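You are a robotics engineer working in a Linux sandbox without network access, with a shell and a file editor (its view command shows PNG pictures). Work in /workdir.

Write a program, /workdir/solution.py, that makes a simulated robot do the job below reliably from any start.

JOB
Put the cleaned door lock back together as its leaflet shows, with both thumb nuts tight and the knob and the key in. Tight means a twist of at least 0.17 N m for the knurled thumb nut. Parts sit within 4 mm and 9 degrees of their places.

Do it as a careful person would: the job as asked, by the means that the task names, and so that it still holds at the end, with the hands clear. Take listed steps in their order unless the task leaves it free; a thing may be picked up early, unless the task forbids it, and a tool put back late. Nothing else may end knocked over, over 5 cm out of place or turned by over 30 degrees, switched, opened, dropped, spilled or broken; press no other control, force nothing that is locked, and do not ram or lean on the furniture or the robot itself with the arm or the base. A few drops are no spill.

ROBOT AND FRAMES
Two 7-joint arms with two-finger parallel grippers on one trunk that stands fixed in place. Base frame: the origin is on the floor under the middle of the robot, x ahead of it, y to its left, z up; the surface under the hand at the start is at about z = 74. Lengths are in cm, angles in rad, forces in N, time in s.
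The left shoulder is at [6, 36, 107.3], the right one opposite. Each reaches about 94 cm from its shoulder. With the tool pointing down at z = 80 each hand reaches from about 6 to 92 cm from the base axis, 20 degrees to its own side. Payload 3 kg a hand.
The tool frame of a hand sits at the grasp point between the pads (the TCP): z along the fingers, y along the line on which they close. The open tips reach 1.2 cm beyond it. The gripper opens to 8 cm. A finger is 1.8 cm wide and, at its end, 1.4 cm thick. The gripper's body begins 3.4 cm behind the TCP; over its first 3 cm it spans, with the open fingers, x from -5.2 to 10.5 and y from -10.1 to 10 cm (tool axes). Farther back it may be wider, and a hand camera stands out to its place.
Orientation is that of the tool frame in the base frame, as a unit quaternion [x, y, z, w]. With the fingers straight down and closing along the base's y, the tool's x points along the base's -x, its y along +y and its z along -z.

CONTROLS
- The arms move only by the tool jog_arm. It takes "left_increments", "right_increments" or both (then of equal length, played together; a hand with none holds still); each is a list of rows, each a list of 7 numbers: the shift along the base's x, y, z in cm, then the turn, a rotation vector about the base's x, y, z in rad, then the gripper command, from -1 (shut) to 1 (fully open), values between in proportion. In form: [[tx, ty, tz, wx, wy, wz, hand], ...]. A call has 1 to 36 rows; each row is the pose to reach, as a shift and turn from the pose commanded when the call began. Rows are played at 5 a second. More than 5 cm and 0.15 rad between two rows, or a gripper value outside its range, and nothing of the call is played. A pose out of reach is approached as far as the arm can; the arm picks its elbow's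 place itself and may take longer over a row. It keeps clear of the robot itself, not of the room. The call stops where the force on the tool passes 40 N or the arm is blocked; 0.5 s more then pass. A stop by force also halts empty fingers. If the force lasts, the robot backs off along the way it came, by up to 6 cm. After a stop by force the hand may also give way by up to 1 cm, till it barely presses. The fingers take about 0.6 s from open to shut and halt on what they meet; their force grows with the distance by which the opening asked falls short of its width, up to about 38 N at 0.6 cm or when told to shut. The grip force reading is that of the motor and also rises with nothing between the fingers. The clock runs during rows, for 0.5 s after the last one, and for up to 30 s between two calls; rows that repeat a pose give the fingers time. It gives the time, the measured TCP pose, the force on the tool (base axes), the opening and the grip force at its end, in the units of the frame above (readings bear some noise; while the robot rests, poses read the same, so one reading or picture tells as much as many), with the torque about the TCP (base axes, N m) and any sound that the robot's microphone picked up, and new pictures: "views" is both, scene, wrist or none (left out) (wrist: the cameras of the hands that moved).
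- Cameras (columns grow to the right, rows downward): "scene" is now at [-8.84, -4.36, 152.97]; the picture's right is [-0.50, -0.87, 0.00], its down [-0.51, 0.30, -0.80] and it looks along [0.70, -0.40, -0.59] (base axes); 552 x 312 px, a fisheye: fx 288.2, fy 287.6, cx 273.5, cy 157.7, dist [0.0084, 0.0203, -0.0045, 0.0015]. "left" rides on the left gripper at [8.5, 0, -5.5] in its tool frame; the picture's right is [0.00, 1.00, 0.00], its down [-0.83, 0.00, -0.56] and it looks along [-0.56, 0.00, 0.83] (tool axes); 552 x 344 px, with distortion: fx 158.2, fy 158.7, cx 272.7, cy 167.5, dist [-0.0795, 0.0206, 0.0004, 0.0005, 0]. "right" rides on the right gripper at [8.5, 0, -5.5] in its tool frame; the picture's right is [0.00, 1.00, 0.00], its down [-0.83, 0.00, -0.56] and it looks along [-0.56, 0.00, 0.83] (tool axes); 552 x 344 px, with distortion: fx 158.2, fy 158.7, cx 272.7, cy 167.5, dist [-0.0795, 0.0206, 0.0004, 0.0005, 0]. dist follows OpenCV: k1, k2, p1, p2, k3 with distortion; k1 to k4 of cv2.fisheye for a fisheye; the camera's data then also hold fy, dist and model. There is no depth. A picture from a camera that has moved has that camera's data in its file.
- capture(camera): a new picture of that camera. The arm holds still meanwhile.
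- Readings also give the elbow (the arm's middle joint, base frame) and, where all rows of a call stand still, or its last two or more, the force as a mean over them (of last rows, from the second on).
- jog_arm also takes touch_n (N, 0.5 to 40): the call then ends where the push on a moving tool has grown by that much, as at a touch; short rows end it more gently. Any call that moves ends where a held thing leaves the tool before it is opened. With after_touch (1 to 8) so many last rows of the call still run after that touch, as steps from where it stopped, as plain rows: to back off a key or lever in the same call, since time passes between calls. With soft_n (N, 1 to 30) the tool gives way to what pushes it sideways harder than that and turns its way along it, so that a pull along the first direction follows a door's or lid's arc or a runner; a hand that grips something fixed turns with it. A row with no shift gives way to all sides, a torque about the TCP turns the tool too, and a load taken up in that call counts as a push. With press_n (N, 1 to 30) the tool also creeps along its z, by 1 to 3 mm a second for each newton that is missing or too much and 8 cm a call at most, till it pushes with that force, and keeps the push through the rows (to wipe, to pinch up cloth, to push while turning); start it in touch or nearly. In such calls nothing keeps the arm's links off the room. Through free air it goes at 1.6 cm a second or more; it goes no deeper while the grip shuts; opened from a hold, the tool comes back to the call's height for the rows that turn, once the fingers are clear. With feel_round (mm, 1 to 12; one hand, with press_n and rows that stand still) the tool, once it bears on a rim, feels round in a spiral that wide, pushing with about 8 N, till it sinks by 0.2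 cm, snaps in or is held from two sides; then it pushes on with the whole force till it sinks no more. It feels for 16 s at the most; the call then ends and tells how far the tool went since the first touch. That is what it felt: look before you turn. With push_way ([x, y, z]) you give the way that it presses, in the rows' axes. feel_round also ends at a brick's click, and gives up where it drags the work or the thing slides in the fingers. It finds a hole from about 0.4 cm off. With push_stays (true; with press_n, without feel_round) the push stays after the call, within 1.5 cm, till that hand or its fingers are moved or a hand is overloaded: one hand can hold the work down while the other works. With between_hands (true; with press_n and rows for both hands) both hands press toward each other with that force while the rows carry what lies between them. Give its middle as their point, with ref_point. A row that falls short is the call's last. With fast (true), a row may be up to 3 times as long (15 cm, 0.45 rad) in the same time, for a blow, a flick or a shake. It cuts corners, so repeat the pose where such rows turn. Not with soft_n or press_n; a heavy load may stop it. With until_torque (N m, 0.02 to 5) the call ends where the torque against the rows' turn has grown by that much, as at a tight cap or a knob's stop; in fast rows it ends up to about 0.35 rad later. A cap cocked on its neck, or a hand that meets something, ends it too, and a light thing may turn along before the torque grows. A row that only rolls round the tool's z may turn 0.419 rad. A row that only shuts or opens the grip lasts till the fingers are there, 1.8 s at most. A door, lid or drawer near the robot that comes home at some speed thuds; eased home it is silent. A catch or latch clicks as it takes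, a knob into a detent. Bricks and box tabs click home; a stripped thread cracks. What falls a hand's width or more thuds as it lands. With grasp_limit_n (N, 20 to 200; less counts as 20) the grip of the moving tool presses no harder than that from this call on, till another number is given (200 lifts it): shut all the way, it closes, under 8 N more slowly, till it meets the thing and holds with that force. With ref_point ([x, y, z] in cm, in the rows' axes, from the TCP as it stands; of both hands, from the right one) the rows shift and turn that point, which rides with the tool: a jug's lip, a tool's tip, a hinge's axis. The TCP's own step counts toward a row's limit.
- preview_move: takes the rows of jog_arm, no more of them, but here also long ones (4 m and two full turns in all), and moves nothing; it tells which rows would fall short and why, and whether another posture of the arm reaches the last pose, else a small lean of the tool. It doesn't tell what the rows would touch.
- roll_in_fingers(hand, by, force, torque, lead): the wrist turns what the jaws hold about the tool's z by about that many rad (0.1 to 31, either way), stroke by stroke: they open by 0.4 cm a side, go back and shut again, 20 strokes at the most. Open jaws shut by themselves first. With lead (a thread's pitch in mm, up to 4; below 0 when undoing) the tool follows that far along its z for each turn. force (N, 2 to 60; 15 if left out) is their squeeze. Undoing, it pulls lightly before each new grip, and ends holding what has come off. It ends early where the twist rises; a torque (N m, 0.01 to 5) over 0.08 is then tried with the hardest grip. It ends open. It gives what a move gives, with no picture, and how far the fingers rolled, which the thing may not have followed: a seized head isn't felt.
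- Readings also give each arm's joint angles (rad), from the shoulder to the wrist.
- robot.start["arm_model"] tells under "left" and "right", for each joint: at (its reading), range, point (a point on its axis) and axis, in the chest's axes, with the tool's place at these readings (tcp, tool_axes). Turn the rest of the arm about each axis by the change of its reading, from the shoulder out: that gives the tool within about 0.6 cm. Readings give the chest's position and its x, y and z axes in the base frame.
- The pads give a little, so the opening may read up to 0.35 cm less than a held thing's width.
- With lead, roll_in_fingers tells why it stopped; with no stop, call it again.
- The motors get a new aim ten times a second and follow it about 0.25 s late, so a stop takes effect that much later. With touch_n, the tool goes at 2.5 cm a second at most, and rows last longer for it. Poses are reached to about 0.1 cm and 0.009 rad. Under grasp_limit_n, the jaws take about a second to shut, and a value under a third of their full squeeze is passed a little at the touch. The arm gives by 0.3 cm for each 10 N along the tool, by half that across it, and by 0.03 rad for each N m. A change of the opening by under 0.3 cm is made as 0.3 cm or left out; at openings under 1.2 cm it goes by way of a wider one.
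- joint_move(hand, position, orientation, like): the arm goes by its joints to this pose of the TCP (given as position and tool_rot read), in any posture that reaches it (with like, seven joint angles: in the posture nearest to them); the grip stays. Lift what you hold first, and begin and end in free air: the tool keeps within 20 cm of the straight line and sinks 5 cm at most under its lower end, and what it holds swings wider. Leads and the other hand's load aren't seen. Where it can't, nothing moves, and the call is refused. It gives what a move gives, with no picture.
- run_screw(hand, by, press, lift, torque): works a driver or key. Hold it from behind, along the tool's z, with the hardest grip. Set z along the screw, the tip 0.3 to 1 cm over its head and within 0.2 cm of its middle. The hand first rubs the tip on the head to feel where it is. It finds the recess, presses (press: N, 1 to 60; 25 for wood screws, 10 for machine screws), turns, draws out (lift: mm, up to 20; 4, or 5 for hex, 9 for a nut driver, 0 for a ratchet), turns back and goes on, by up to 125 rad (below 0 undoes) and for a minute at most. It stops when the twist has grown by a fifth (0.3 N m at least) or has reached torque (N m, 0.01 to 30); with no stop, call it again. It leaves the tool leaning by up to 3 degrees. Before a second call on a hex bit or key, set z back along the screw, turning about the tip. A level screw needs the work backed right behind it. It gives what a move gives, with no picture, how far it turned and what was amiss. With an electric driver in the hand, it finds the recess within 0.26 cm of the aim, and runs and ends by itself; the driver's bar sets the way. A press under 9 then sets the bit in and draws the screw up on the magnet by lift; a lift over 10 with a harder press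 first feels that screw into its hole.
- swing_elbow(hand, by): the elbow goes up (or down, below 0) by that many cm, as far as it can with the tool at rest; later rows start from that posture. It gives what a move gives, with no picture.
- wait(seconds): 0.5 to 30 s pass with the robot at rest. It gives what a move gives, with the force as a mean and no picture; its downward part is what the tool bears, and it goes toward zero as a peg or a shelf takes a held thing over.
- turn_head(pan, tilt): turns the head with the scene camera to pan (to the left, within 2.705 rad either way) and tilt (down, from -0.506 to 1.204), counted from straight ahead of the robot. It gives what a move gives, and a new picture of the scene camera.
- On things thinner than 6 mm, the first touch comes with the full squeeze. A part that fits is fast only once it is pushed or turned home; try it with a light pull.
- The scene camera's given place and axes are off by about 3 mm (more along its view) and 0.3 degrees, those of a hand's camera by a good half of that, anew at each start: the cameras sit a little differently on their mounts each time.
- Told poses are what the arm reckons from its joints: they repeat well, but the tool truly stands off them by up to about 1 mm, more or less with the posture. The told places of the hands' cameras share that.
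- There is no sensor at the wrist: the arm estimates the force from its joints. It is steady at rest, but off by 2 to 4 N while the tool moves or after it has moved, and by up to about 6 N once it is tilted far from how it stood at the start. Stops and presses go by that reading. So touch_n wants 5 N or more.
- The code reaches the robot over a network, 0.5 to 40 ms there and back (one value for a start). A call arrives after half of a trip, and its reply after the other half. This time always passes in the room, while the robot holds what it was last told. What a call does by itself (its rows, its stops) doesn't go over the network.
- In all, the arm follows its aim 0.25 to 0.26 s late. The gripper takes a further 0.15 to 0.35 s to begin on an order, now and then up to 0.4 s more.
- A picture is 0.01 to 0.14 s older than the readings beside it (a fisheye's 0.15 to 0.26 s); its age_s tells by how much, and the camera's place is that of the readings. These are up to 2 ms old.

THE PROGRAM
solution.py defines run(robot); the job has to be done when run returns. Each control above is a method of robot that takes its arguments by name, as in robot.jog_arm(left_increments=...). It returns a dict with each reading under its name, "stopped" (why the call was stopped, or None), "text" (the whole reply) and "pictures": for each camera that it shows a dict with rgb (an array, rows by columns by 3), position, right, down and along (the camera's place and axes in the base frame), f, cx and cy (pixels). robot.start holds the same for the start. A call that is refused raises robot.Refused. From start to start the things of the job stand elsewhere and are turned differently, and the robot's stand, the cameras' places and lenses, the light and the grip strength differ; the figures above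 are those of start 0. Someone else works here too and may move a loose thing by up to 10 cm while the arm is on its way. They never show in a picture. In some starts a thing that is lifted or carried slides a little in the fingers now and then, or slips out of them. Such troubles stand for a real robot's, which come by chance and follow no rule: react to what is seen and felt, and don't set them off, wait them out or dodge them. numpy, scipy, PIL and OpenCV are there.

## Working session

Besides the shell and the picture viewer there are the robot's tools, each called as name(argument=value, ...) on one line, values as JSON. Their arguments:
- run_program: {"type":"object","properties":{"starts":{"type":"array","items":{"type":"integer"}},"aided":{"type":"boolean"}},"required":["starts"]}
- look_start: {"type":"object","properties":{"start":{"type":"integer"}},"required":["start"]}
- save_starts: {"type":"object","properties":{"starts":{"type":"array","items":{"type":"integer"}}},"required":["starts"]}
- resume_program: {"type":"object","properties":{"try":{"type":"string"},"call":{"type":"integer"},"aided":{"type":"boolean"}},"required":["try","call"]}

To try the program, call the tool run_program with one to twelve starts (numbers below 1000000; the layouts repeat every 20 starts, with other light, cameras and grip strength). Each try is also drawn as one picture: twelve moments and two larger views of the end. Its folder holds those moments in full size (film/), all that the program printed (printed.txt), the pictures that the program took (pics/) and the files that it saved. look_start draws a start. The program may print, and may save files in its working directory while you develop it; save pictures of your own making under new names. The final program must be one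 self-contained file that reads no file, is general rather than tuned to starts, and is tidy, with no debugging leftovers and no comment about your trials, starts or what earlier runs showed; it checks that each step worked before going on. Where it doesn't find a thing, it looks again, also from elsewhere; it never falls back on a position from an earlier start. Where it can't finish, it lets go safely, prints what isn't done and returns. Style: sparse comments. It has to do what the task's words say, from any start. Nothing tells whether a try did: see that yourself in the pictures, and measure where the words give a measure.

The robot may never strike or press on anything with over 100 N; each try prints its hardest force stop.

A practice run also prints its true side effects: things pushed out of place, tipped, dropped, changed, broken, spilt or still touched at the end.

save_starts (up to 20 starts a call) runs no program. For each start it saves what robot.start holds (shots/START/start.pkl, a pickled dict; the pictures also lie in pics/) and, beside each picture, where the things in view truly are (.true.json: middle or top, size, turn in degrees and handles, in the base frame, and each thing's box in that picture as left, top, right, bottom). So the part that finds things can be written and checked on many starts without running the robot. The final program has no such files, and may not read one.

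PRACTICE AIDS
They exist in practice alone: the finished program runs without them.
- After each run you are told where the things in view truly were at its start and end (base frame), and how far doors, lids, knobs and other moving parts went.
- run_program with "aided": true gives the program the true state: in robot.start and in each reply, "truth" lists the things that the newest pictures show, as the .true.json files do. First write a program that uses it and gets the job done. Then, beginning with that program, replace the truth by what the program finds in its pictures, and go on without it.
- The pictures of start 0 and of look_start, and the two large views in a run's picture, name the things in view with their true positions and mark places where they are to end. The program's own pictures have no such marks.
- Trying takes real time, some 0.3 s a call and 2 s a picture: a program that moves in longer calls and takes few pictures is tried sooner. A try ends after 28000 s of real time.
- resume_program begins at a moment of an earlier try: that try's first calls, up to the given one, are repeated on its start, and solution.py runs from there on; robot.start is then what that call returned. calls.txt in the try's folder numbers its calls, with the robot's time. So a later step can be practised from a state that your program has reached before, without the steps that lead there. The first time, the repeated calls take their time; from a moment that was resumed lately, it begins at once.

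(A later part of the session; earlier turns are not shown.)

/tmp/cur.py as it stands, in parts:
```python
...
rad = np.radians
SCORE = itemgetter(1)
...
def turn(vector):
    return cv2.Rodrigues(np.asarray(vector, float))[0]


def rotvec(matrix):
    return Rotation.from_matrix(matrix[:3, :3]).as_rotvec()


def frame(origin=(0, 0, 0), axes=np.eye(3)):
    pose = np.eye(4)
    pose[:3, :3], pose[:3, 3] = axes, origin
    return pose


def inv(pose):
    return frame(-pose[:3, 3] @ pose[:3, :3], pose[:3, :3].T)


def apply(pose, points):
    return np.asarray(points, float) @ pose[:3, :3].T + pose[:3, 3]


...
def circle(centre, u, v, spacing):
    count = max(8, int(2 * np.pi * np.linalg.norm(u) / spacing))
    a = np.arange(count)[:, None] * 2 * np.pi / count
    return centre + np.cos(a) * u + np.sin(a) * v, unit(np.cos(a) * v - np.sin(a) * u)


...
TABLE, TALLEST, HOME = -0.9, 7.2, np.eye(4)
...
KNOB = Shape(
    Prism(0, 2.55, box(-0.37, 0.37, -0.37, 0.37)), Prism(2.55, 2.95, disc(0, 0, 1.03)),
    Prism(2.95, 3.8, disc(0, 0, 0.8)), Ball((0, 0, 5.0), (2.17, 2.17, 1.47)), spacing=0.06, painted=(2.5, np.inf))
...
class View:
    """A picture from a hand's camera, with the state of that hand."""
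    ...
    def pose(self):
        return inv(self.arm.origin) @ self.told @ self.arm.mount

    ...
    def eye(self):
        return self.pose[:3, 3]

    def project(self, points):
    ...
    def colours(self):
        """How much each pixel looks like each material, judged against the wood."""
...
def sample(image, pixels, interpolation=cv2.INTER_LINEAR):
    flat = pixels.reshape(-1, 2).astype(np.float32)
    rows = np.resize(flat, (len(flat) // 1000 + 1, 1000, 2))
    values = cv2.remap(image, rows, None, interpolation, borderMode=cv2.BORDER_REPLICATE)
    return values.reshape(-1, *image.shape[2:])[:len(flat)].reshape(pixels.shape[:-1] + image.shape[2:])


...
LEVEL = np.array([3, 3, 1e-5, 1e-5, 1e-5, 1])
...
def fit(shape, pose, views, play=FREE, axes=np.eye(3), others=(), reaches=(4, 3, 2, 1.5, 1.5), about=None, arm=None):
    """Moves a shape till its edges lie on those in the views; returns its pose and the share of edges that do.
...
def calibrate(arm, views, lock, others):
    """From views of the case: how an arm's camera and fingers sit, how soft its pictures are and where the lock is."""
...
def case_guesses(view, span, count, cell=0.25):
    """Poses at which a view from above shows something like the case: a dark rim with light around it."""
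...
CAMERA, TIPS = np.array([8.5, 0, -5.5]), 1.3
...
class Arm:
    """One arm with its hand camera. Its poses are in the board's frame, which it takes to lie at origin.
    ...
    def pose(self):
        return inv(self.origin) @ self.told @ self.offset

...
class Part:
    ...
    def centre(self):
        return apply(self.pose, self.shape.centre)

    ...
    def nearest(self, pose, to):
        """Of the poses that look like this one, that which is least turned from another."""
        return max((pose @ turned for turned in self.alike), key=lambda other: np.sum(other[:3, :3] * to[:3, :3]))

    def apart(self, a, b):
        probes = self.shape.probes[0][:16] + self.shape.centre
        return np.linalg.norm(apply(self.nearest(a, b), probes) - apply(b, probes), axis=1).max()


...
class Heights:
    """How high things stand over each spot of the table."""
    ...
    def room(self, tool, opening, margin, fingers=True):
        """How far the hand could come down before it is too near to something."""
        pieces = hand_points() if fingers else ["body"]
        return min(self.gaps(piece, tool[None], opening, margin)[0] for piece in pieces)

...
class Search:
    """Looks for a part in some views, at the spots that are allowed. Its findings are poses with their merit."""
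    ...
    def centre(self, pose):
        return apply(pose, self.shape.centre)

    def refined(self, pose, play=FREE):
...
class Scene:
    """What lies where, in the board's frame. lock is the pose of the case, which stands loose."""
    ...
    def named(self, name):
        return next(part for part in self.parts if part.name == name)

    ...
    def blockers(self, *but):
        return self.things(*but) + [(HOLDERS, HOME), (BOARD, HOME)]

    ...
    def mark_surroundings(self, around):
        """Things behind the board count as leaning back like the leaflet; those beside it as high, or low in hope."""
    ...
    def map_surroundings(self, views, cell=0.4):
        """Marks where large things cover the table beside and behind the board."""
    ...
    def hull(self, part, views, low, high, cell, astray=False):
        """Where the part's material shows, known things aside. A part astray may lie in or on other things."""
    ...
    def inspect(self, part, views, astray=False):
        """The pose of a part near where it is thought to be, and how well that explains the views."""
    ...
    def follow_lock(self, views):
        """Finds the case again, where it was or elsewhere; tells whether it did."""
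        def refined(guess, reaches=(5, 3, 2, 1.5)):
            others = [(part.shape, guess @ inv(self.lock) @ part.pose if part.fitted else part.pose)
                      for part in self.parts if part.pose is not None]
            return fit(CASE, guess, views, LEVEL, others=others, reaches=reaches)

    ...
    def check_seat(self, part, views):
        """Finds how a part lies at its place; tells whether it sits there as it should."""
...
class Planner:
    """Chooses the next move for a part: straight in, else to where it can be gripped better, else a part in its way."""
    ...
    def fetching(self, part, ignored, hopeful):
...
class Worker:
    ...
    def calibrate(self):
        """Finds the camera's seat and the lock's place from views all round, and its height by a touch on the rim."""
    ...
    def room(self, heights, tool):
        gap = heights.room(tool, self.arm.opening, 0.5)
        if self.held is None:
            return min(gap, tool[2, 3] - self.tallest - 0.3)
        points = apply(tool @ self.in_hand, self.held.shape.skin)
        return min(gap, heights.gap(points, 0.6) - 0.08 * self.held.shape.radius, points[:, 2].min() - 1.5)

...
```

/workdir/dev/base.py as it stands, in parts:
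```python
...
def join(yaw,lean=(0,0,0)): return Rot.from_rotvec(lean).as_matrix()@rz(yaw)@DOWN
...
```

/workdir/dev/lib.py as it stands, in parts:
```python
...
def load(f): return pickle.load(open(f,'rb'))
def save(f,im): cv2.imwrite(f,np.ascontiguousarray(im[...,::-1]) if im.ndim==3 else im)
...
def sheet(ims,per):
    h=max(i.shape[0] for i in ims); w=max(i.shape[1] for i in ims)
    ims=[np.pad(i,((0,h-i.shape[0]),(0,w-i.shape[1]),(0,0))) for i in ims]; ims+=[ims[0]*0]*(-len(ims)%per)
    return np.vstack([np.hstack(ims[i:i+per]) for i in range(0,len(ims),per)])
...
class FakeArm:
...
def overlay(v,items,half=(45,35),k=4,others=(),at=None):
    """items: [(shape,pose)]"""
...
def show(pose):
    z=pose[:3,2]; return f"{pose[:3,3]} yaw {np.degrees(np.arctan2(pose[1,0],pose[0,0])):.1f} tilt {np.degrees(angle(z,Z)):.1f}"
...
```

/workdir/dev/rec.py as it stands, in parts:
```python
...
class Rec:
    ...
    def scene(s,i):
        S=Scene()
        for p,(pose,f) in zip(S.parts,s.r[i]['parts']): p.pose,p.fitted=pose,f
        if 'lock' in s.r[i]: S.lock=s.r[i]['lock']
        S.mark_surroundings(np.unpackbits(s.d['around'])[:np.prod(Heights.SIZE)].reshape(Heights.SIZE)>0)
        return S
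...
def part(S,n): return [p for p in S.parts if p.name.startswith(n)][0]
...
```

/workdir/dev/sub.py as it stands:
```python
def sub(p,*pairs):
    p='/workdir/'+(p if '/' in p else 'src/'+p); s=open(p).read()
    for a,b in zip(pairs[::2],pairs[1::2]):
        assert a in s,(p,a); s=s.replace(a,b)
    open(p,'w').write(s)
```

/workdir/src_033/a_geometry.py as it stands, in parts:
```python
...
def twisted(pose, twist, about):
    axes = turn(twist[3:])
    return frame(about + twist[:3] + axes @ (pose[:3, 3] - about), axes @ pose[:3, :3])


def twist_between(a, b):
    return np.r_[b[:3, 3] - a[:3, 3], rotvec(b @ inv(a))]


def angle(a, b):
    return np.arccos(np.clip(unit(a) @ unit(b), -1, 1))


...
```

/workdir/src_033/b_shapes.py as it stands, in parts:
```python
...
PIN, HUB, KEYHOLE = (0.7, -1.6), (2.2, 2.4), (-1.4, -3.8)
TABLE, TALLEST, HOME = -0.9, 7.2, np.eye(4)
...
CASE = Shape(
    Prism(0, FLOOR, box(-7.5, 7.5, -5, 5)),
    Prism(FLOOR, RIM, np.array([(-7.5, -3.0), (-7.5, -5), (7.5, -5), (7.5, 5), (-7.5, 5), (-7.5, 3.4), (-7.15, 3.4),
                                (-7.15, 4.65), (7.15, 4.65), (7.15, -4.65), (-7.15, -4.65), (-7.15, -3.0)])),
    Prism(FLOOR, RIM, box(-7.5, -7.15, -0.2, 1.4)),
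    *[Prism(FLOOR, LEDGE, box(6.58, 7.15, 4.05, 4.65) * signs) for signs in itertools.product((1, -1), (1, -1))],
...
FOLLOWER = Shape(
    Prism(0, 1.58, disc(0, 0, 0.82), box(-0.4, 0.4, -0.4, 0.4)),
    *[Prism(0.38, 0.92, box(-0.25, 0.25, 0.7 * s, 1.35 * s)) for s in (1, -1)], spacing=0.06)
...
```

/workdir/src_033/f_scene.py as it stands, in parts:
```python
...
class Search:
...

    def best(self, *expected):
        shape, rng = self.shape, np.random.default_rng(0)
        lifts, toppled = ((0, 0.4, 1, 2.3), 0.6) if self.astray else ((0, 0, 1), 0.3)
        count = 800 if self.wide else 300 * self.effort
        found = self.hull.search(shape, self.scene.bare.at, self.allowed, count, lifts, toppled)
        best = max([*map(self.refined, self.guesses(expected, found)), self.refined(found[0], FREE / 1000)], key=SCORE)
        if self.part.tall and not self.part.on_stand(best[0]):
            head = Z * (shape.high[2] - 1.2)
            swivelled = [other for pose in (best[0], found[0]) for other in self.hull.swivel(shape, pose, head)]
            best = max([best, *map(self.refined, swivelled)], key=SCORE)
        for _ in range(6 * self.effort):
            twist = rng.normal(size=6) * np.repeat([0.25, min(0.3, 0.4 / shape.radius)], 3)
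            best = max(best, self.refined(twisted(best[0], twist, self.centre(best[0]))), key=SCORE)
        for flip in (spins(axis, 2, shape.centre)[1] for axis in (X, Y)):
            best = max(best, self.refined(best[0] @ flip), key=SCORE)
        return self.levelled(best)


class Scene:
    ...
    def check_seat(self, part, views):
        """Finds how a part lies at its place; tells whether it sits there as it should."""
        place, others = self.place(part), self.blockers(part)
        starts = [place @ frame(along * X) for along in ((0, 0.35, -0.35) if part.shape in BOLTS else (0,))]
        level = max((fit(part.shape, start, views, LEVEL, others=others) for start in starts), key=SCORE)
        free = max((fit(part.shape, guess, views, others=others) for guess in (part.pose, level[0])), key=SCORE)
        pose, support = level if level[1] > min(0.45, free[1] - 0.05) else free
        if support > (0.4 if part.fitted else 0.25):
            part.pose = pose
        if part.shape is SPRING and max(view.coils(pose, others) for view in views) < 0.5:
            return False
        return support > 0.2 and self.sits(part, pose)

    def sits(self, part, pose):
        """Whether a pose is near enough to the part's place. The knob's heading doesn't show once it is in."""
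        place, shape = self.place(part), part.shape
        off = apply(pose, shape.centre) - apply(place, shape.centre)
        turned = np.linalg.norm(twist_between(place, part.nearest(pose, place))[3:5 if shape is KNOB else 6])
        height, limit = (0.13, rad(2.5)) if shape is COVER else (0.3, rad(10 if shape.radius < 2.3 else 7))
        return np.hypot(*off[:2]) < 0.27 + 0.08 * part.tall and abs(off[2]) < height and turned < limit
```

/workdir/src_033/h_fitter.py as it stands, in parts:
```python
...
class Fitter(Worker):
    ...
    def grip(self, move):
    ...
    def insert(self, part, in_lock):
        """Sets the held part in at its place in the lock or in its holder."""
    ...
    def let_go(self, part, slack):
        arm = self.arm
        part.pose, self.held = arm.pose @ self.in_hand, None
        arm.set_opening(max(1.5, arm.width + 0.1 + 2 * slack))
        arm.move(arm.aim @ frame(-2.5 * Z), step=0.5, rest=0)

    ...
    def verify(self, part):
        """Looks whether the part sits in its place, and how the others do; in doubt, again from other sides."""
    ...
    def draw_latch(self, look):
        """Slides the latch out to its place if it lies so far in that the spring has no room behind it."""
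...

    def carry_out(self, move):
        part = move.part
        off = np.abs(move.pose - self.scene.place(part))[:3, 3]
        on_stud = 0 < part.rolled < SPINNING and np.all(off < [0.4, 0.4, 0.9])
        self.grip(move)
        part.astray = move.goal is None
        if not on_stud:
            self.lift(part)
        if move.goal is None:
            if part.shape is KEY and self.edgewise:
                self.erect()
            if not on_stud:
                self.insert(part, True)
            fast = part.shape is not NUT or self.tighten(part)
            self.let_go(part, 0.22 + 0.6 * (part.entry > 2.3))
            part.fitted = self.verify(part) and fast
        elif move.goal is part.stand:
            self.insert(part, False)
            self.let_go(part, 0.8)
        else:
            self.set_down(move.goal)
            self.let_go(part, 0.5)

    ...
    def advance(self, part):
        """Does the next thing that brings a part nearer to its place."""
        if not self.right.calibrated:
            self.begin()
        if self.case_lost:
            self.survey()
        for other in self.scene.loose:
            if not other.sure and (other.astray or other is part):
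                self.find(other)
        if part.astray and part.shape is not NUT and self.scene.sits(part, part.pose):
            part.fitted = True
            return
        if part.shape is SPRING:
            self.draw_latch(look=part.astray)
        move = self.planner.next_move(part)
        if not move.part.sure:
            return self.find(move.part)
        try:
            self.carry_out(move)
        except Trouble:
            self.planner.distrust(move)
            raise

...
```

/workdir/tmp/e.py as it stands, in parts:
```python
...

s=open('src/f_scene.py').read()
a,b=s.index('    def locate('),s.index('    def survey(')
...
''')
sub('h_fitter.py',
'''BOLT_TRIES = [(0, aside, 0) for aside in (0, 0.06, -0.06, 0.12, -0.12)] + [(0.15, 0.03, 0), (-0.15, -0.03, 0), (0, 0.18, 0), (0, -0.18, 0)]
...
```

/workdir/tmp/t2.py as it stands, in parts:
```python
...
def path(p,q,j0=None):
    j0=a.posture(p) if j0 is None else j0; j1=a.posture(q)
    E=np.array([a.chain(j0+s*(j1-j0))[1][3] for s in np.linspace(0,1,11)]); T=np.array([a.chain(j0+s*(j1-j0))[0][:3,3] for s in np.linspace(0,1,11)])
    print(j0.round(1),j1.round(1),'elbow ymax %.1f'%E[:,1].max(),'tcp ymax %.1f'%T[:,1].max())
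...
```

```bash
cd /workdir && cat > dev/replay.py <<'E'
# views of a finished try, rebuilt from its pics/
from lib import *
import json
CAM=frame(CAMERA,Rotation.from_matrix(np.c_[[0,1,0],[-.8256,0,-.5642],[-.5642,0,.8256]]).as_matrix())
class Replay:
    def __init__(s,d,side='right'):
        s.d=d; s.arm=FakeArm(); s.arm.origin=frame((45,-5,75.0))
        s.js={int(os.path.basename(f)[:3]):json.load(open(f)) for f in sorted(glob.glob(d+'/pics/*_right.json'))}
        ns=[n for n in s.js if n>0]; v=s.view(ns[0])
        lock,sup=max((fit(CASE,g,[v],LEVEL,reaches=(5,4,3,2,1.5)) for g in case_guesses(v,45,8)),key=SCORE)
        s.arm.origin=s.arm.origin@lock
        cal=[s.view(n) for n in ns[1:8] if s.js[n]['position'][2]<92]
        s.sup=calibrate(s.arm,cal,HOME,[])
    def view(s,n,w=8):
        j=dict(s.js[n]); j['rgb']=np.ascontiguousarray(cv2.imread(f'{s.d}/pics/{n:03d}_right.png')[...,::-1])
        ax=Rotation.from_matrix(np.c_[j['right'],j['down'],j['along']]).as_matrix()
        s.arm.told=frame(j['position'],ax)@inv(CAM); s.arm.width=w
        return View(j,s.arm)
E
cat > dev/t_foll.py <<'E'
from replay import *
import sys
def seat_views(r):
    """triples of open-hand views on the hub, the first after the follower went in"""
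    out=[]
    for n,j in r.js.items():
        p=apply(inv(r.arm.origin),np.array(j['position']))
        if n>100 and abs(p[2]-14.4)<.6 and np.linalg.norm(p[:2]-HUB)<13: out.append(n)
    return out
for d in sys.argv[1:]:
    r=Replay(d); ns=seat_views(r); groups=[]
    for n in ns:
        if groups and n-groups[-1][-1]<=5 and len(groups[-1])<3: groups[-1].append(n)
        else: groups.append([n])
    shown=0
    for g in groups:
        if len(g)<3: continue
        sc=Scene(); vs=[r.view(n) for n in g]
        for p in sc.parts[:4]: p.pose,p.fitted=sc.place(p),True
        f=sc.named('follower'); 
        if np.mean([sample(v.colours['brass'],v.project(apply(sc.place(f),np.array([(.6,0,1.58),(-.6,0,1.58),(0,.6,1.58),(0,-.6,1.58)])))).mean() for v in vs])<.5: continue
        if not sc.follow_lock(vs): continue
        sc.check_seat(sc.named('latch'),vs)
        place=sc.place(f); oth=sc.blockers(f); res=[]
        for a in (0,15,-15,30,-30,50,-50,70,-70,90):
            p,s=fit(FOLLOWER,place@frame(axes=turn(Z*rad(a))),vs,LEVEL,others=oth)
            res.append((np.degrees(rotvec(inv(place)@f.nearest(p,place))[2]),s))
        if max(s for _,s in res)<.3: continue
        print(d[-8:],g[0],' '.join(f'{a:.0f}:{s:.2f}' for a,s in res),flush=True); shown+=1
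        if shown==3: break
E
(timeout 200 python dev/t_foll.py runs/033_start236 runs/033_start220 runs/033_start223 runs/033_start224 runs/033_start226 > tmp/f1.txt 2>&1 &) ; timeout 200 python dev/t_foll.py runs/033_start228 runs/033_start230 runs/033_start231 runs/033_start234 runs/029_start166; sleep 3; cat tmp/f1.txt; sed -n 39,44p src/b_shapes.py
```

```text
start228 319 1:0.52 4:0.50 -7:0.48 30:0.40 -28:0.40 50:0.37 -52:0.39 79:0.40 -75:0.38 88:0.43
start228 352 -0:0.49 5:0.48 -6:0.50 28:0.39 -26:0.38 54:0.39 -53:0.39 71:0.40 -77:0.40 84:0.43
start230 315 1:0.50 8:0.47 -3:0.47 29:0.36 -31:0.37 48:0.34 -54:0.35 81:0.38 -77:0.40 -88:0.41
start230 351 2:0.49 6:0.46 -7:0.49 29:0.38 -30:0.38 55:0.38 -48:0.37 68:0.39 -70:0.40 -89:0.42
start230 436 -1:0.32 15:0.32 -15:0.31 16:0.31 -22:0.30 42:0.25 -52:0.26 76:0.33 -73:0.28 -88:0.30
start231 339 1:0.47 7:0.42 -8:0.46 30:0.38 -32:0.40 51:0.39 -49:0.40 74:0.39 -71:0.40 -88:0.40
start231 377 -3:0.51 9:0.45 -8:0.49 26:0.41 -26:0.40 48:0.37 -51:0.40 76:0.44 -75:0.40 90:0.43
start231 825 1:0.34 15:0.35 -14:0.35 28:0.36 -32:0.34 47:0.34 -49:0.35 67:0.34 -67:0.33 -90:0.32
start234 363 2:0.61 2:0.61 -2:0.61 24:0.44 -24:0.47 44:0.41 -44:0.41 83:0.45 -86:0.49 -89:0.51
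start234 426 2:0.57 4:0.55 -5:0.54 27:0.41 -27:0.43 50:0.38 -50:0.40 77:0.43 -85:0.47 88:0.48
start166 242 -4:0.63 11:0.47 -4:0.63 29:0.41 -28:0.44 55:0.39 -49:0.38 83:0.50 -86:0.47 86:0.52
start166 280 -2:0.61 12:0.50 -6:0.58 23:0.48 -30:0.44 57:0.44 -47:0.44 77:0.48 -70:0.45 88:0.51
start236 279 -3:0.42 15:0.40 -21:0.55 34:0.38 -26:0.53 55:0.44 -48:0.43 70:0.46 -64:0.40 78:0.42
start236 364 -2:0.50 10:0.46 -20:0.58 35:0.41 -24:0.56 58:0.50 -44:0.46 66:0.52 -64:0.45 74:0.50
start220 412 0:0.45 10:0.40 -7:0.40 27:0.36 -23:0.32 51:0.33 -54:0.31 78:0.38 -83:0.40 -88:0.43
start220 470 2:0.51 4:0.50 -6:0.51 24:0.38 -31:0.37 56:0.38 -56:0.38 68:0.39 -69:0.37 88:0.44
start223 306 0:0.55 4:0.54 -6:0.51 27:0.42 -23:0.43 47:0.38 -54:0.38 78:0.42 -81:0.43 88:0.46
start223 376 -0:0.60 3:0.58 -5:0.56 28:0.45 -26:0.47 51:0.40 -55:0.46 77:0.47 -79:0.45 88:0.49
start224 283 1:0.47 5:0.44 -8:0.44 28:0.36 -29:0.38 53:0.35 -57:0.36 81:0.37 -75:0.36 -89:0.38
start224 319 3:0.60 3:0.59 -3:0.56 28:0.46 -26:0.43 53:0.43 -55:0.45 75:0.44 -77:0.48 -88:0.51
/workdir/dev/../src/c_vision.py:229: RuntimeWarning: All-NaN slice encountered
  aside = np.nanmean(np.nanmedian(np.hstack(errors), 1)) * np.linalg.norm(CAMERA) / views[0].focal[0]
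start226 251 -3:0.50 11:0.47 -10:0.50 29:0.43 -28:0.45 53:0.43 -48:0.40 73:0.43 -74:0.42 86:0.43
start226 285 1:0.62 8:0.55 -8:0.58 27:0.47 -30:0.46 56:0.47 -52:0.46 69:0.48 -70:0.47 89:0.52
start226 536 -1:0.34 16:0.33 -12:0.35 29:0.37 -34:0.33 49:0.33 -53:0.32 65:0.35 -68:0.32 90:0.34
FOLLOWER = Shape(
    Prism(0, 1.58, disc(0, 0, 0.82), box(-0.4, 0.4, -0.4, 0.4)),
    *[Prism(0.38, 0.92, box(-0.25, 0.25, 0.7 * s, 1.35 * s)) for s in (1, -1)], spacing=0.06)
SPRING = Shape(Prism(-1.5, 1.5, disc(0, 0.6, 0.58), axis=0), spacing=0.06)
COVER = Shape(
    Prism(0, 0.28, box(-7.04, 7.04, -4.53, 4.53), *[disc(*stud, 0.33) for stud in STUDS], disc(*HUB, 0.57),
```

```bash
cd /workdir && ls shots | tr '\n' ' '; cat > dev/t_room.py <<'E'
from replay import *
import time
r=Replay('runs/033_start225'); print(r.sup, r.arm.origin[:3,3])
ns=[n for n,j in r.js.items() if abs(apply(inv(r.arm.origin),np.array(j['position']))[2]-22)<.7]; print(ns)
sc=Scene()
for p in sc.parts[:4]: p.pose,p.fitted=sc.place(p),True
vs=[r.view(n) for n in ns[:9]]; sc.map_surroundings(vs)
sc.follow_lock([r.view(n) for n in (246,248,250)])
f=sc.named('follower'); f.pose=inv(r.arm.origin)@frame((35.2,-36.2,74.2))
out={}
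f.pose,m=sc.inspect(f,[r.view(n) for n in (277,281,287)]); out['after']=f.pose; print(show(f.pose),f.centre,m,apply(r.arm.origin,f.centre))
f.pose=inv(r.arm.origin)@frame((35.1,-34.7,74.2))
f.pose,m=sc.inspect(f,[r.view(n) for n in (253,258,263)]); out['before']=f.pose; print(show(f.pose),f.centre,m,apply(r.arm.origin,f.centre))
out.update(around=sc.around,lock=sc.lock,origin=r.arm.origin); pickle.dump(out,open('tmp/room.pkl','wb'))
ims=[]
for n,k in ((258,'before'),(269,'before'),(287,'after'),(300,'after')):
    v=r.view(n); ims.append(overlay(v,[(FOLLOWER,out[k])],half=(60,45),k=4))
    edge=np.argwhere(sc.around&~ndimage.binary_erosion(sc.around)); pts=np.c_[edge*Heights.CELL+Heights.LOW,np.full(len(edge),TABLE)]
    im=v.rgb.copy()
    for p in v.project(pts[np.linalg.norm(pts-f.centre,axis=1)<14]): cv2.circle(im,tuple(np.int32(p)),0,(255,0,0))
    ims.append(im)
save('tmp/r.png',sheet(ims,2))
E
timeout 250 python dev/t_room.py; grep -n "def hand_points" -B14 -A16 src/*.py | cut -d- -f2- | cut -d: -f2-
```

```text
0 1 10 11 12 13 14 15 16 17 18 19 2 3 4 5 6 7 8 9 0.5374417731986418 [48.167 -6.432 75.   ]
[38, 40, 42, 47, 50, 52, 55, 57, 60, 303, 307, 309, 313, 315, 317, 332, 334, 336, 338, 340, 342, 345, 349]
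[ 29.652 -12.579   0.68 ] yaw 131.5 tilt 180.0 [ 29.652 -12.579  -0.11 ] 0.4711182764850017 [ 35.624 -36.099  74.89 ]
[ 28.877 -13.06   -0.077] yaw -117.6 tilt 88.2 [ 28.153 -12.745  -0.051] 0.7456062700206882 [ 35.455 -34.6    74.949]
269-

271-    """The hand as boxes (low corner, high corner) in the tool frame; the first six are the fingers."""
272-    half = opening / 2
273-    finger = [((-0.9, half, -0.6), (0.9, half + 1.4, 1.2)), ((-1.0, half, -1.3), (1.0, half + 1.9, -0.6)),
274-              ((-1.05, half, -3.4), (1.05, half + 2.65, -1.3))]
275-    other = [((a[0], -b[1], a[2]), (b[0], -a[1], b[2])) for a, b in finger]
276-    return np.array(finger + other + [
277-        ((-2.2, -10.2, -4.5), (2.2, 10.2, -3.4)), ((-3.0, -10.4, -10.0), (3.0, 10.4, -4.5)),
278-        ((-5.3, -1.9, -8.5), (-2.7, 1.9, -4.4)), ((2.7, -1.0, -10.0), (7.5, 1.0, -6.5)),
279-        ((-5.5, -5.5, -28.0), (5.5, 5.5, -10.0)), ((7.4, -1.9, -9.0), (11.0, 1.9, -4.6))])
280-
281-
282-@cache
283:def hand_points():
284-    """Points over the shut hand, piece by piece."""

286-        lines = [np.linspace(a, b, int(np.ceil((b - a) / spacing)) + 1) for a, b in zip(low, high)]
287-        points = np.stack(np.meshgrid(*lines), -1).reshape(-1, 3)
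, :2] == low[:2], 1)]
289-
290-    boxes = hand_boxes(1e-6)
291-    return dict(corners=np.array([(x, y, 1.2) for x in (-0.9, 0.9) for y in (-1.4, -1e-6, 1e-6, 1.4)]),
292-                tips=np.vstack([faces(*b, 0.36) for b in boxes[[0, 3]]]),
]]),
294-                fingers=np.vstack([faces(*b, 0.55) for b in boxes[[1, 2, 4, 5]]]))
295-
296-

298-    """The height of the hand's lowest point, for many poses."""
3], hand_boxes(0)
```

View /workdir/tmp/r.png

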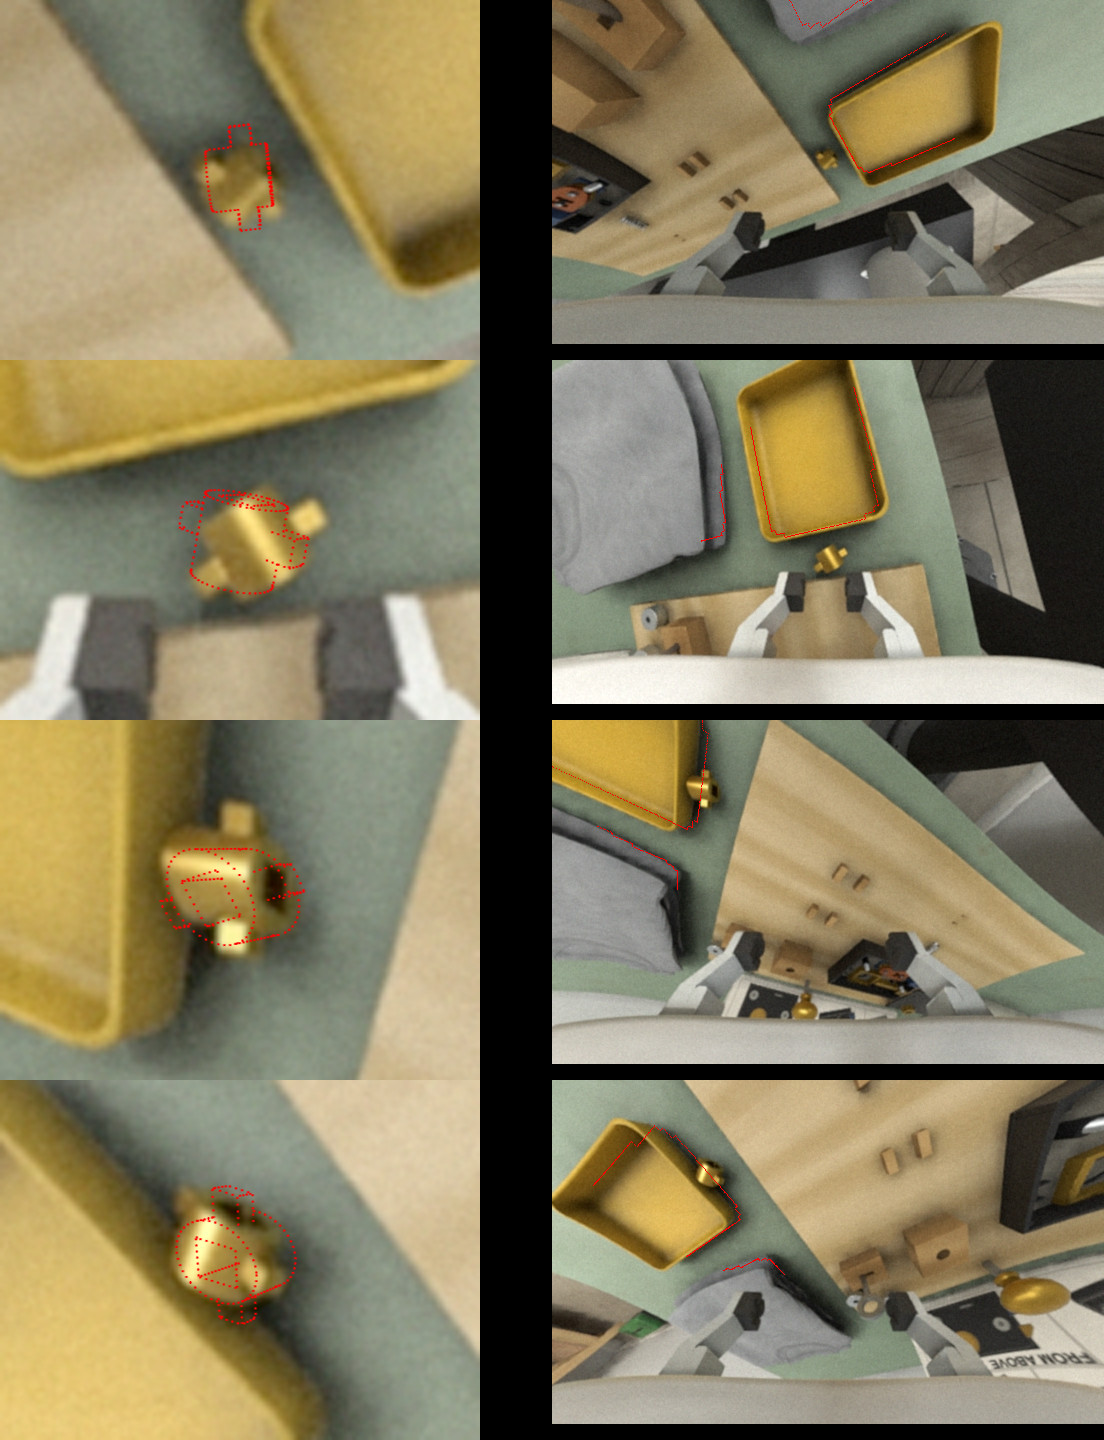

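```bash
cd /workdir && cat src/c_w_search.py; cat > dev/t_sweep.py <<'E'
from replay import *
import time
S=load('tmp/room.pkl')
r=Replay('runs/033_start225'); sc=Scene(); sc.lock=S['lock']; sc.mark_surroundings(S['around'])
for p in sc.parts[:4]: p.pose,p.fitted=sc.place(p),True
f=sc.named('follower'); ims=[]
for k,ns in (('before',(253,258,263)),('after',(277,281,287)),('after',(277,281,287,291,295,300))):
    vs=[r.view(n) for n in ns]; f.pose=S[k]; spot=f.centre[:2]
    se=Search(sc,f,vs,sc.hull(f,vs,spot-4.5,spot+4.5,.2),lambda p:np.linalg.norm(p[...,:2]-spot,axis=-1)<3,sc.blockers(f))
    t=time.time(); res=[]
    for base in (np.eye(3),turn(X*np.pi),turn(Y*np.pi/2),turn(Y*np.pi/2)@turn(Z*.35),turn(Y*np.pi/2)@turn(-Z*.35)):
        for a in rad(np.arange(0,360,20)):
            ax=turn(Z*a)@base; res.append(se.refined(frame(f.centre-ax@FOLLOWER.centre,ax)))
    res.sort(key=lambda x:-x[1]); print(k,time.time()-t,se.refined(f.pose)[1])
    for p,m in res[:6]: print('  ',round(m,3),apply(p,FOLLOWER.centre),p[:3,2],p[:3,1])
    ims+=[overlay(v,[(FOLLOWER,res[0][0])],half=(35,30),k=5) for v in vs[-3:]]
save('tmp/r.png',sheet(ims,3))
E
timeout 250 python dev/t_sweep.py
```

```text
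class Hull:
    """How much each cell of a block of space shows one material in all the views."""

    def __init__(self, views, material, low, high, cell, shape=None):
        self.low, self.cell = low, cell
        self.grid = np.stack(np.meshgrid(*[np.arange(a, b, cell) for a, b in zip(low, high)], indexing="ij"), -1)
        steepness = np.array([unit(view.eye - self.grid[:, :, :1] * [1, 1, 0])[..., 2:] ** 3 for view in views])
        shown, counted = sum(weight * sample(view.showing(material, shape), view.project(self.grid))
                             for view, weight in zip(views, steepness / steepness.max(0))).transpose(3, 0, 1, 2)
        self.values = (shown / np.maximum(counted, min(len(views), 1.5))) ** 2

    def at(self, points):
        return ndimage.map_coordinates(self.values, np.moveaxis((points - self.low) / self.cell, -1, 0), order=1)

    def match(self, shape, axes, centres):
        """For many poses at once: the material on the shape's upper side, less that just beside it."""
        points, normals, beside = shape.probes
        up = axes[:, 2] @ normals.T
        inside, outside = (self.at(centres[:, None] + (points + gap * normals) @ axes.transpose(0, 2, 1))
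                           for gap in (-0.1, 0.55))
        return (np.average(inside, 1, shape.paints(points + shape.centre) * (np.maximum(up, 0) + 0.1))
                - 0.8 * np.average(outside, 1, beside * (1 - up ** 2) + 1e-6))

    def search(self, shape, ground, allowed, count, lifts, toppled):
        """Likely poses of the shape, the best first.

        ground gives the height under points, and the shape may lie lifts over it.
        toppled is the chance that it isn't upright.
        """
        rng = np.random.default_rng(0)
        top = self.values.max(2)
        alone = 1.05 - ndimage.uniform_filter(top, round(7 / self.cell))
        odds = (top * alone ** 2 * allowed(self.grid[:, :, 0])).ravel() + 1e-9
        spots = self.grid[:, :, 0].reshape(-1, 3)[rng.choice(len(odds), count, p=odds / odds.sum())]
        spots[:, 2] = rng.choice(lifts, count)
        odd = rng.random(count) < 0.5
        turns = Rotation.from_rotvec(Z * rng.uniform(0, 2 * np.pi, (count, 1)))
        sides = np.pi / 2 * rng.choice([X, -X, Y, -Y, 2 * X], count) * (rng.random((count, 1)) < toppled)
        tilts = 0.4 * odd[:, None] * rng.normal(size=(count, 3))
        turns = turns * Rotation.from_rotvec(tilts) * Rotation.from_rotvec(sides)

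        def rate(turns, spots):
            axes, centres = turns.as_matrix(), spots * [1, 1, 0]
            placed = centres[:, None] + shape.probes[0] @ axes.transpose(0, 2, 1)
            centres[:, 2] = (ground(placed) - placed[..., 2]).max(1) + spots[:, 2]
            oddness = spots[:, 2] + (odd | sides.any(1))
            return self.match(shape, axes, centres) - 0.06 * oddness - ~allowed(centres), centres

        merit, centres = rate(turns, spots)
        for size in np.geomspace(1, 0.12, 30):
            spin = size * rng.normal(size=(count, 3)) * np.where(odd[:, None], 1, Z) * min(0.6, 1.6 / shape.radius)
            new_turns, pivots = Rotation.from_rotvec(spin) * turns, rng.choice(shape.probes[0], count)
            new_spots = spots + size * rng.normal(size=(count, 3)) * (0.4 + 0.15 * shape.radius) * [1, 1, 0.4]
            new_spots += (turns.apply(pivots) - new_turns.apply(pivots)) * [1, 1, 0]
            new_spots[:, 2] = np.clip(new_spots[:, 2], 0, max(lifts) + 1)
            new_merit, new_centres = rate(new_turns, new_spots)
            better = new_merit > merit
            turns[better], spots[better] = new_turns[better], new_spots[better]
            merit[better], centres[better] = new_merit[better], new_centres[better]
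        axes = turns.as_matrix()
        return [frame(centres[i] - axes[i] @ shape.centre, axes[i]) for i in np.argsort(-merit)]

    def swivel(self, shape, pose, head, count=20000):
        """The likeliest poses that leave the shape's head about where it is, some of them upside down."""
        axes = Rotation.random(count, 0).as_matrix()
        origins = apply(pose, head) - axes @ head
        inverted = axes[:, 2, 2] < -0.97
        origins[inverted] += np.random.default_rng(0).normal(0, 0.5, (inverted.sum(), 3))
        order = np.argsort(-self.match(shape, axes, origins + axes @ shape.centre))
        return [frame(origins[i], axes[i]) for i in (*order[:8], *order[inverted[order]][:4])]
before 4.063708305358887 0.7246542623474663
   0.953 [ 28.158 -12.953  -0.068] [ 0.945  0.325 -0.045] [-0.31   0.929  0.203]
   0.953 [ 28.157 -12.954  -0.066] [ 0.945  0.324 -0.049] [-0.309  0.929  0.203]
   0.928 [ 28.163 -12.938  -0.053] [ 0.942  0.336 -0.025] [-0.326  0.927  0.186]
   0.853 [ 28.163 -12.928  -0.03 ] [-0.929 -0.368 -0.043] [ 0.341 -0.804 -0.487]
   0.803 [ 28.149 -12.929  -0.055] [-0.937 -0.346  0.038] [ 0.31  -0.778  0.547]
   0.801 [ 28.149 -12.904   0.034] [-0.927 -0.375  0.001] [ 0.375 -0.927  0.013]
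after 4.056122779846191 0.4861688309433849
   0.624 [ 29.703 -12.801  -0.112] [0.938 0.346 0.009] [-0.324  0.869  0.375]
   0.566 [ 29.72  -12.783  -0.148] [0.929 0.371 0.021] [-0.364  0.897  0.251]
   0.544 [ 29.683 -12.673  -0.112] [-0.762 -0.647  0.042] [ 0.551 -0.68  -0.484]
   0.529 [ 29.666 -12.618  -0.117] [-0.999 -0.03   0.043] [ 0.008 -0.897 -0.443]
   0.526 [ 29.717 -12.763  -0.188] [-0.929 -0.369 -0.014] [ 0.363 -0.906 -0.22 ]
   0.515 [ 29.636 -12.636  -0.095] [-0.741 -0.67   0.044] [ 0.665 -0.742 -0.086]
after 5.451081275939941 0.4694408310699456
   0.632 [ 29.677 -12.788  -0.124] [ 0.937  0.348 -0.026] [-0.314  0.873  0.372]
   0.594 [ 29.657 -12.76   -0.221] [ 0.936  0.351 -0.013] [-0.341  0.918  0.204]
   0.589 [ 29.66  -12.698  -0.183] [-0.793 -0.609  0.011] [ 0.535 -0.704 -0.468]
   0.575 [ 29.669 -12.668  -0.154] [-0.995 -0.094  0.038] [ 0.088 -0.986 -0.141]
   0.556 [ 29.683 -12.595  -0.107] [-0.999 -0.038  0.037] [ 0.017 -0.896 -0.443]
   0.554 [ 29.641 -12.759  -0.211] [-0.919 -0.394  0.003] [ 0.388 -0.908 -0.159]
```

View /workdir/tmp/r.png

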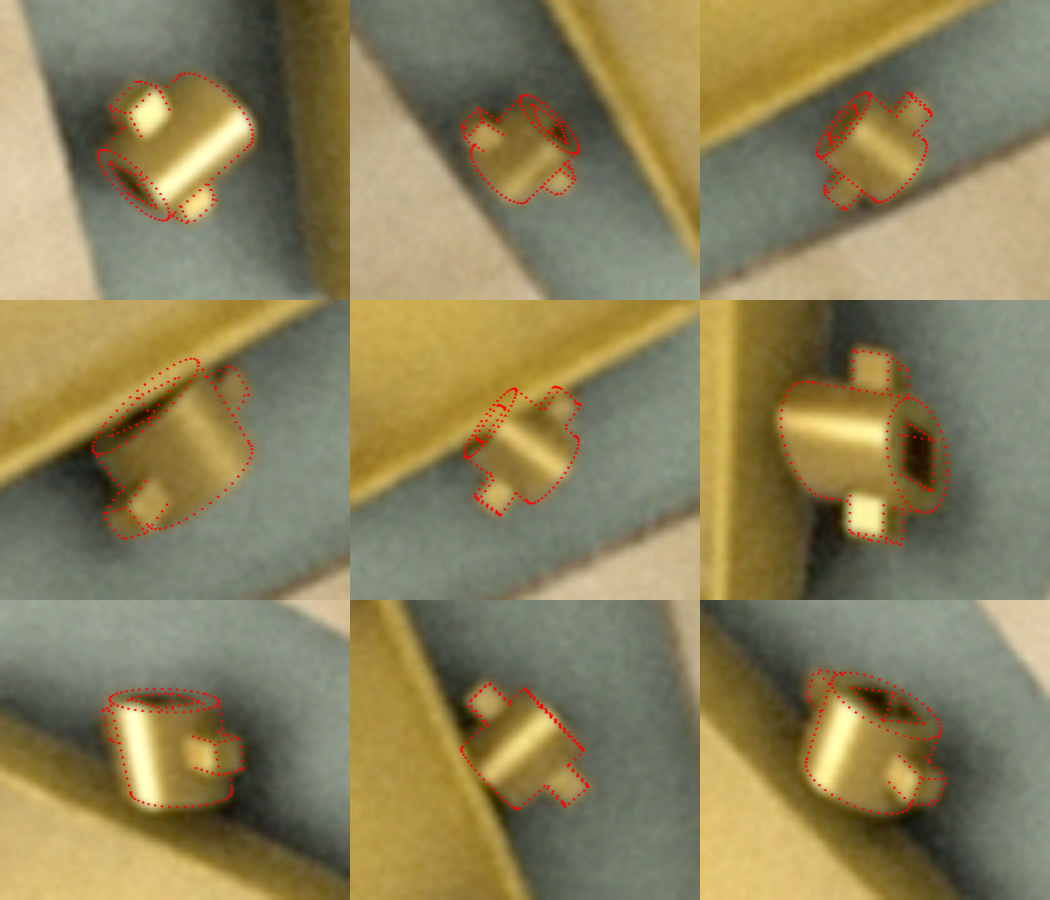

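```bash
cd /workdir && cat > tmp/edit.py <<'E'
import sys; sys.path.insert(0,'dev')
from sub import sub
sub('f_scene.py',
'''    def best(self, *expected):
''','''    def tumbled(self, pose):
        """Every way in which the follower can rest on one spot; its colour alone doesn't tell them apart."""
        standing = [turn(Z * rad(by)) @ turn(X * flip) for by in range(0, 180, 20) for flip in (0, np.pi)]
        lying = [turn(Z * rad(by)) @ turn(Y * np.pi / 2) @ turn(Z * roll)
                 for by in range(0, 360, 20) for roll in (0, 0.35, -0.35)]
        return [frame(self.centre(pose) - axes @ self.shape.centre, axes) for axes in standing + lying]

    def best(self, *expected):
''',
'''        for _ in range(6 * self.effort):
''','''        if shape is FOLLOWER and not self.wide:
            best = max([best, *map(self.refined, self.tumbled(best[0]))], key=SCORE)
        for _ in range(6 * self.effort):
''',
'''        free = max((fit(part.shape, guess, views, others=others)''',
'''        for by in (15, -15, 30, -30, 50, -50) * (part.shape is FOLLOWER):
            askew = fit(part.shape, place @ frame(axes=turn(Z * rad(by))), views, LEVEL, others=others)
            level = askew if askew[1] > level[1] + 0.03 else level
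        free = max((fit(part.shape, guess, views, others=others)''',
'''        """Whether a pose is near enough to the part's place. The knob's heading doesn't show once it is in."""
''','''        """Whether a pose is near enough to the part's place. The follower and the knob are set square afterwards."""
''',
'''        turned = np.linalg.norm(twist_between(place, part.nearest(pose, place))[3:5 if shape is KNOB else 6])
''','''        twist = twist_between(place, part.nearest(pose, place))
        turned = angle(pose[:3, 2], Z) if shape in (FOLLOWER, KNOB) else np.linalg.norm(twist[3:])
''')
sub('h_fitter.py',
'''    def carry_out(self, move):
''','''    def square_follower(self):
        """Turns the follower where it stands while it is seen to stand askew."""
        arm, follower = self.right, self.scene.named("follower")
        for _ in range(2):
            place = self.scene.place(follower)
            askew = twist_between(follower.nearest(follower.pose, place), place)[5]
            move = abs(askew) > rad(6) and self.planner.fetching(follower, [], True)
            if not move or move.goal is not None:
                return
            pose, follower.pose = follower.pose, place
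            self.grip(move)
            arm.move(twisted(arm.aim, np.r_[0, 0, 0, Z * askew], pose[:3, 3]))
            self.let_go(follower, 0.22)
            self.verify(follower)

    def carry_out(self, move):
''',
'''            self.draw_latch(look=part.astray)
''','''            self.square_follower()
            self.draw_latch(look=part.astray)
''')
E
python tmp/edit.py; grep -n "def twist_between" -A6 src/a_geometry.py; grep -n "def twisted" -A6 src/a_geometry.py;  grep -n "^def angle" -A3 src/a_geometry.py
cat > dev/t_plan5.py <<'E'
from replay import *
import time,types
S=load('tmp/room.pkl')
st=load('shots/5/start.pkl'); rob=types.SimpleNamespace(start=st)
right,left=Arm(rob,'right'),Arm(rob,'left'); right.origin=left.origin=S['origin']
r=Replay('runs/033_start225'); sc=Scene(); sc.lock=S['lock']; sc.mark_surroundings(S['around'])
for p in sc.parts[:4]: p.pose,p.fitted=sc.place(p),True
f=sc.named('follower'); pl=Planner(sc,right,left)
def tell(m): return m and (m.arm.side,round(float(m.cost),2),m.goal is None,m.grip.width,round(float(m.opening),2))
for k,ns in (('before',(253,258,263)),('after',(277,281,287))):
    f.pose=S[k]; f.pose,m=sc.inspect(f,[r.view(n) for n in ns]); print(k,m,f.centre,f.pose[:3,2],f.pose[:3,1]); S[k+'_ok']=f.pose
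    for h in (False,True): t=time.time(); print('  ',h,tell(pl.fetching(f,[],h)),time.time()-t)
for a in (8,-20,40):
    f.pose=sc.place(f)@frame(axes=turn(Z*rad(a))); print(a,tell(pl.fetching(f,[],True)),sc.sits(f,f.pose))
pickle.dump(S,open('tmp/room.pkl','wb'))
E
timeout 250 python dev/t_plan5.py
```

```text
67:def twist_between(a, b):
68-    return np.r_[b[:3, 3] - a[:3, 3], rotvec(b @ inv(a))]
69-
70-
71-def angle(a, b):
72-    return np.arccos(np.clip(unit(a) @ unit(b), -1, 1))
73-
62:def twisted(pose, twist, about):
63-    axes = turn(twist[3:])
64-    return frame(about + twist[:3] + axes @ (pose[:3, 3] - about), axes @ pose[:3, :3])
65-
66-
67-def twist_between(a, b):
68-    return np.r_[b[:3, 3] - a[:3, 3], rotvec(b @ inv(a))]
71:def angle(a, b):
72-    return np.arccos(np.clip(unit(a) @ unit(b), -1, 1))
73-
74-
before 0.9489084012085032 [ 28.162 -12.948  -0.055] [ 0.942  0.331 -0.059] [-0.314  0.929  0.198]
   False ('right', 17.49, False, np.float64(2.7), 3.2) 1.0762453079223633
   True ('left', 10.09, False, np.float64(2.7), 3.2) 4.499059438705444
after 0.6351036148554928 [ 29.715 -12.823  -0.116] [0.94  0.341 0.02 ] [-0.324  0.873  0.365]
   False None 0.9853572845458984
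   True None 4.1904518604278564
8 ('right', 1.8, True, np.float64(1.64), 2.14) True
-20 ('right', 1.8, True, np.float64(1.64), 2.14) True
40 ('right', 1.8, True, np.float64(1.64), 2.14) True
```

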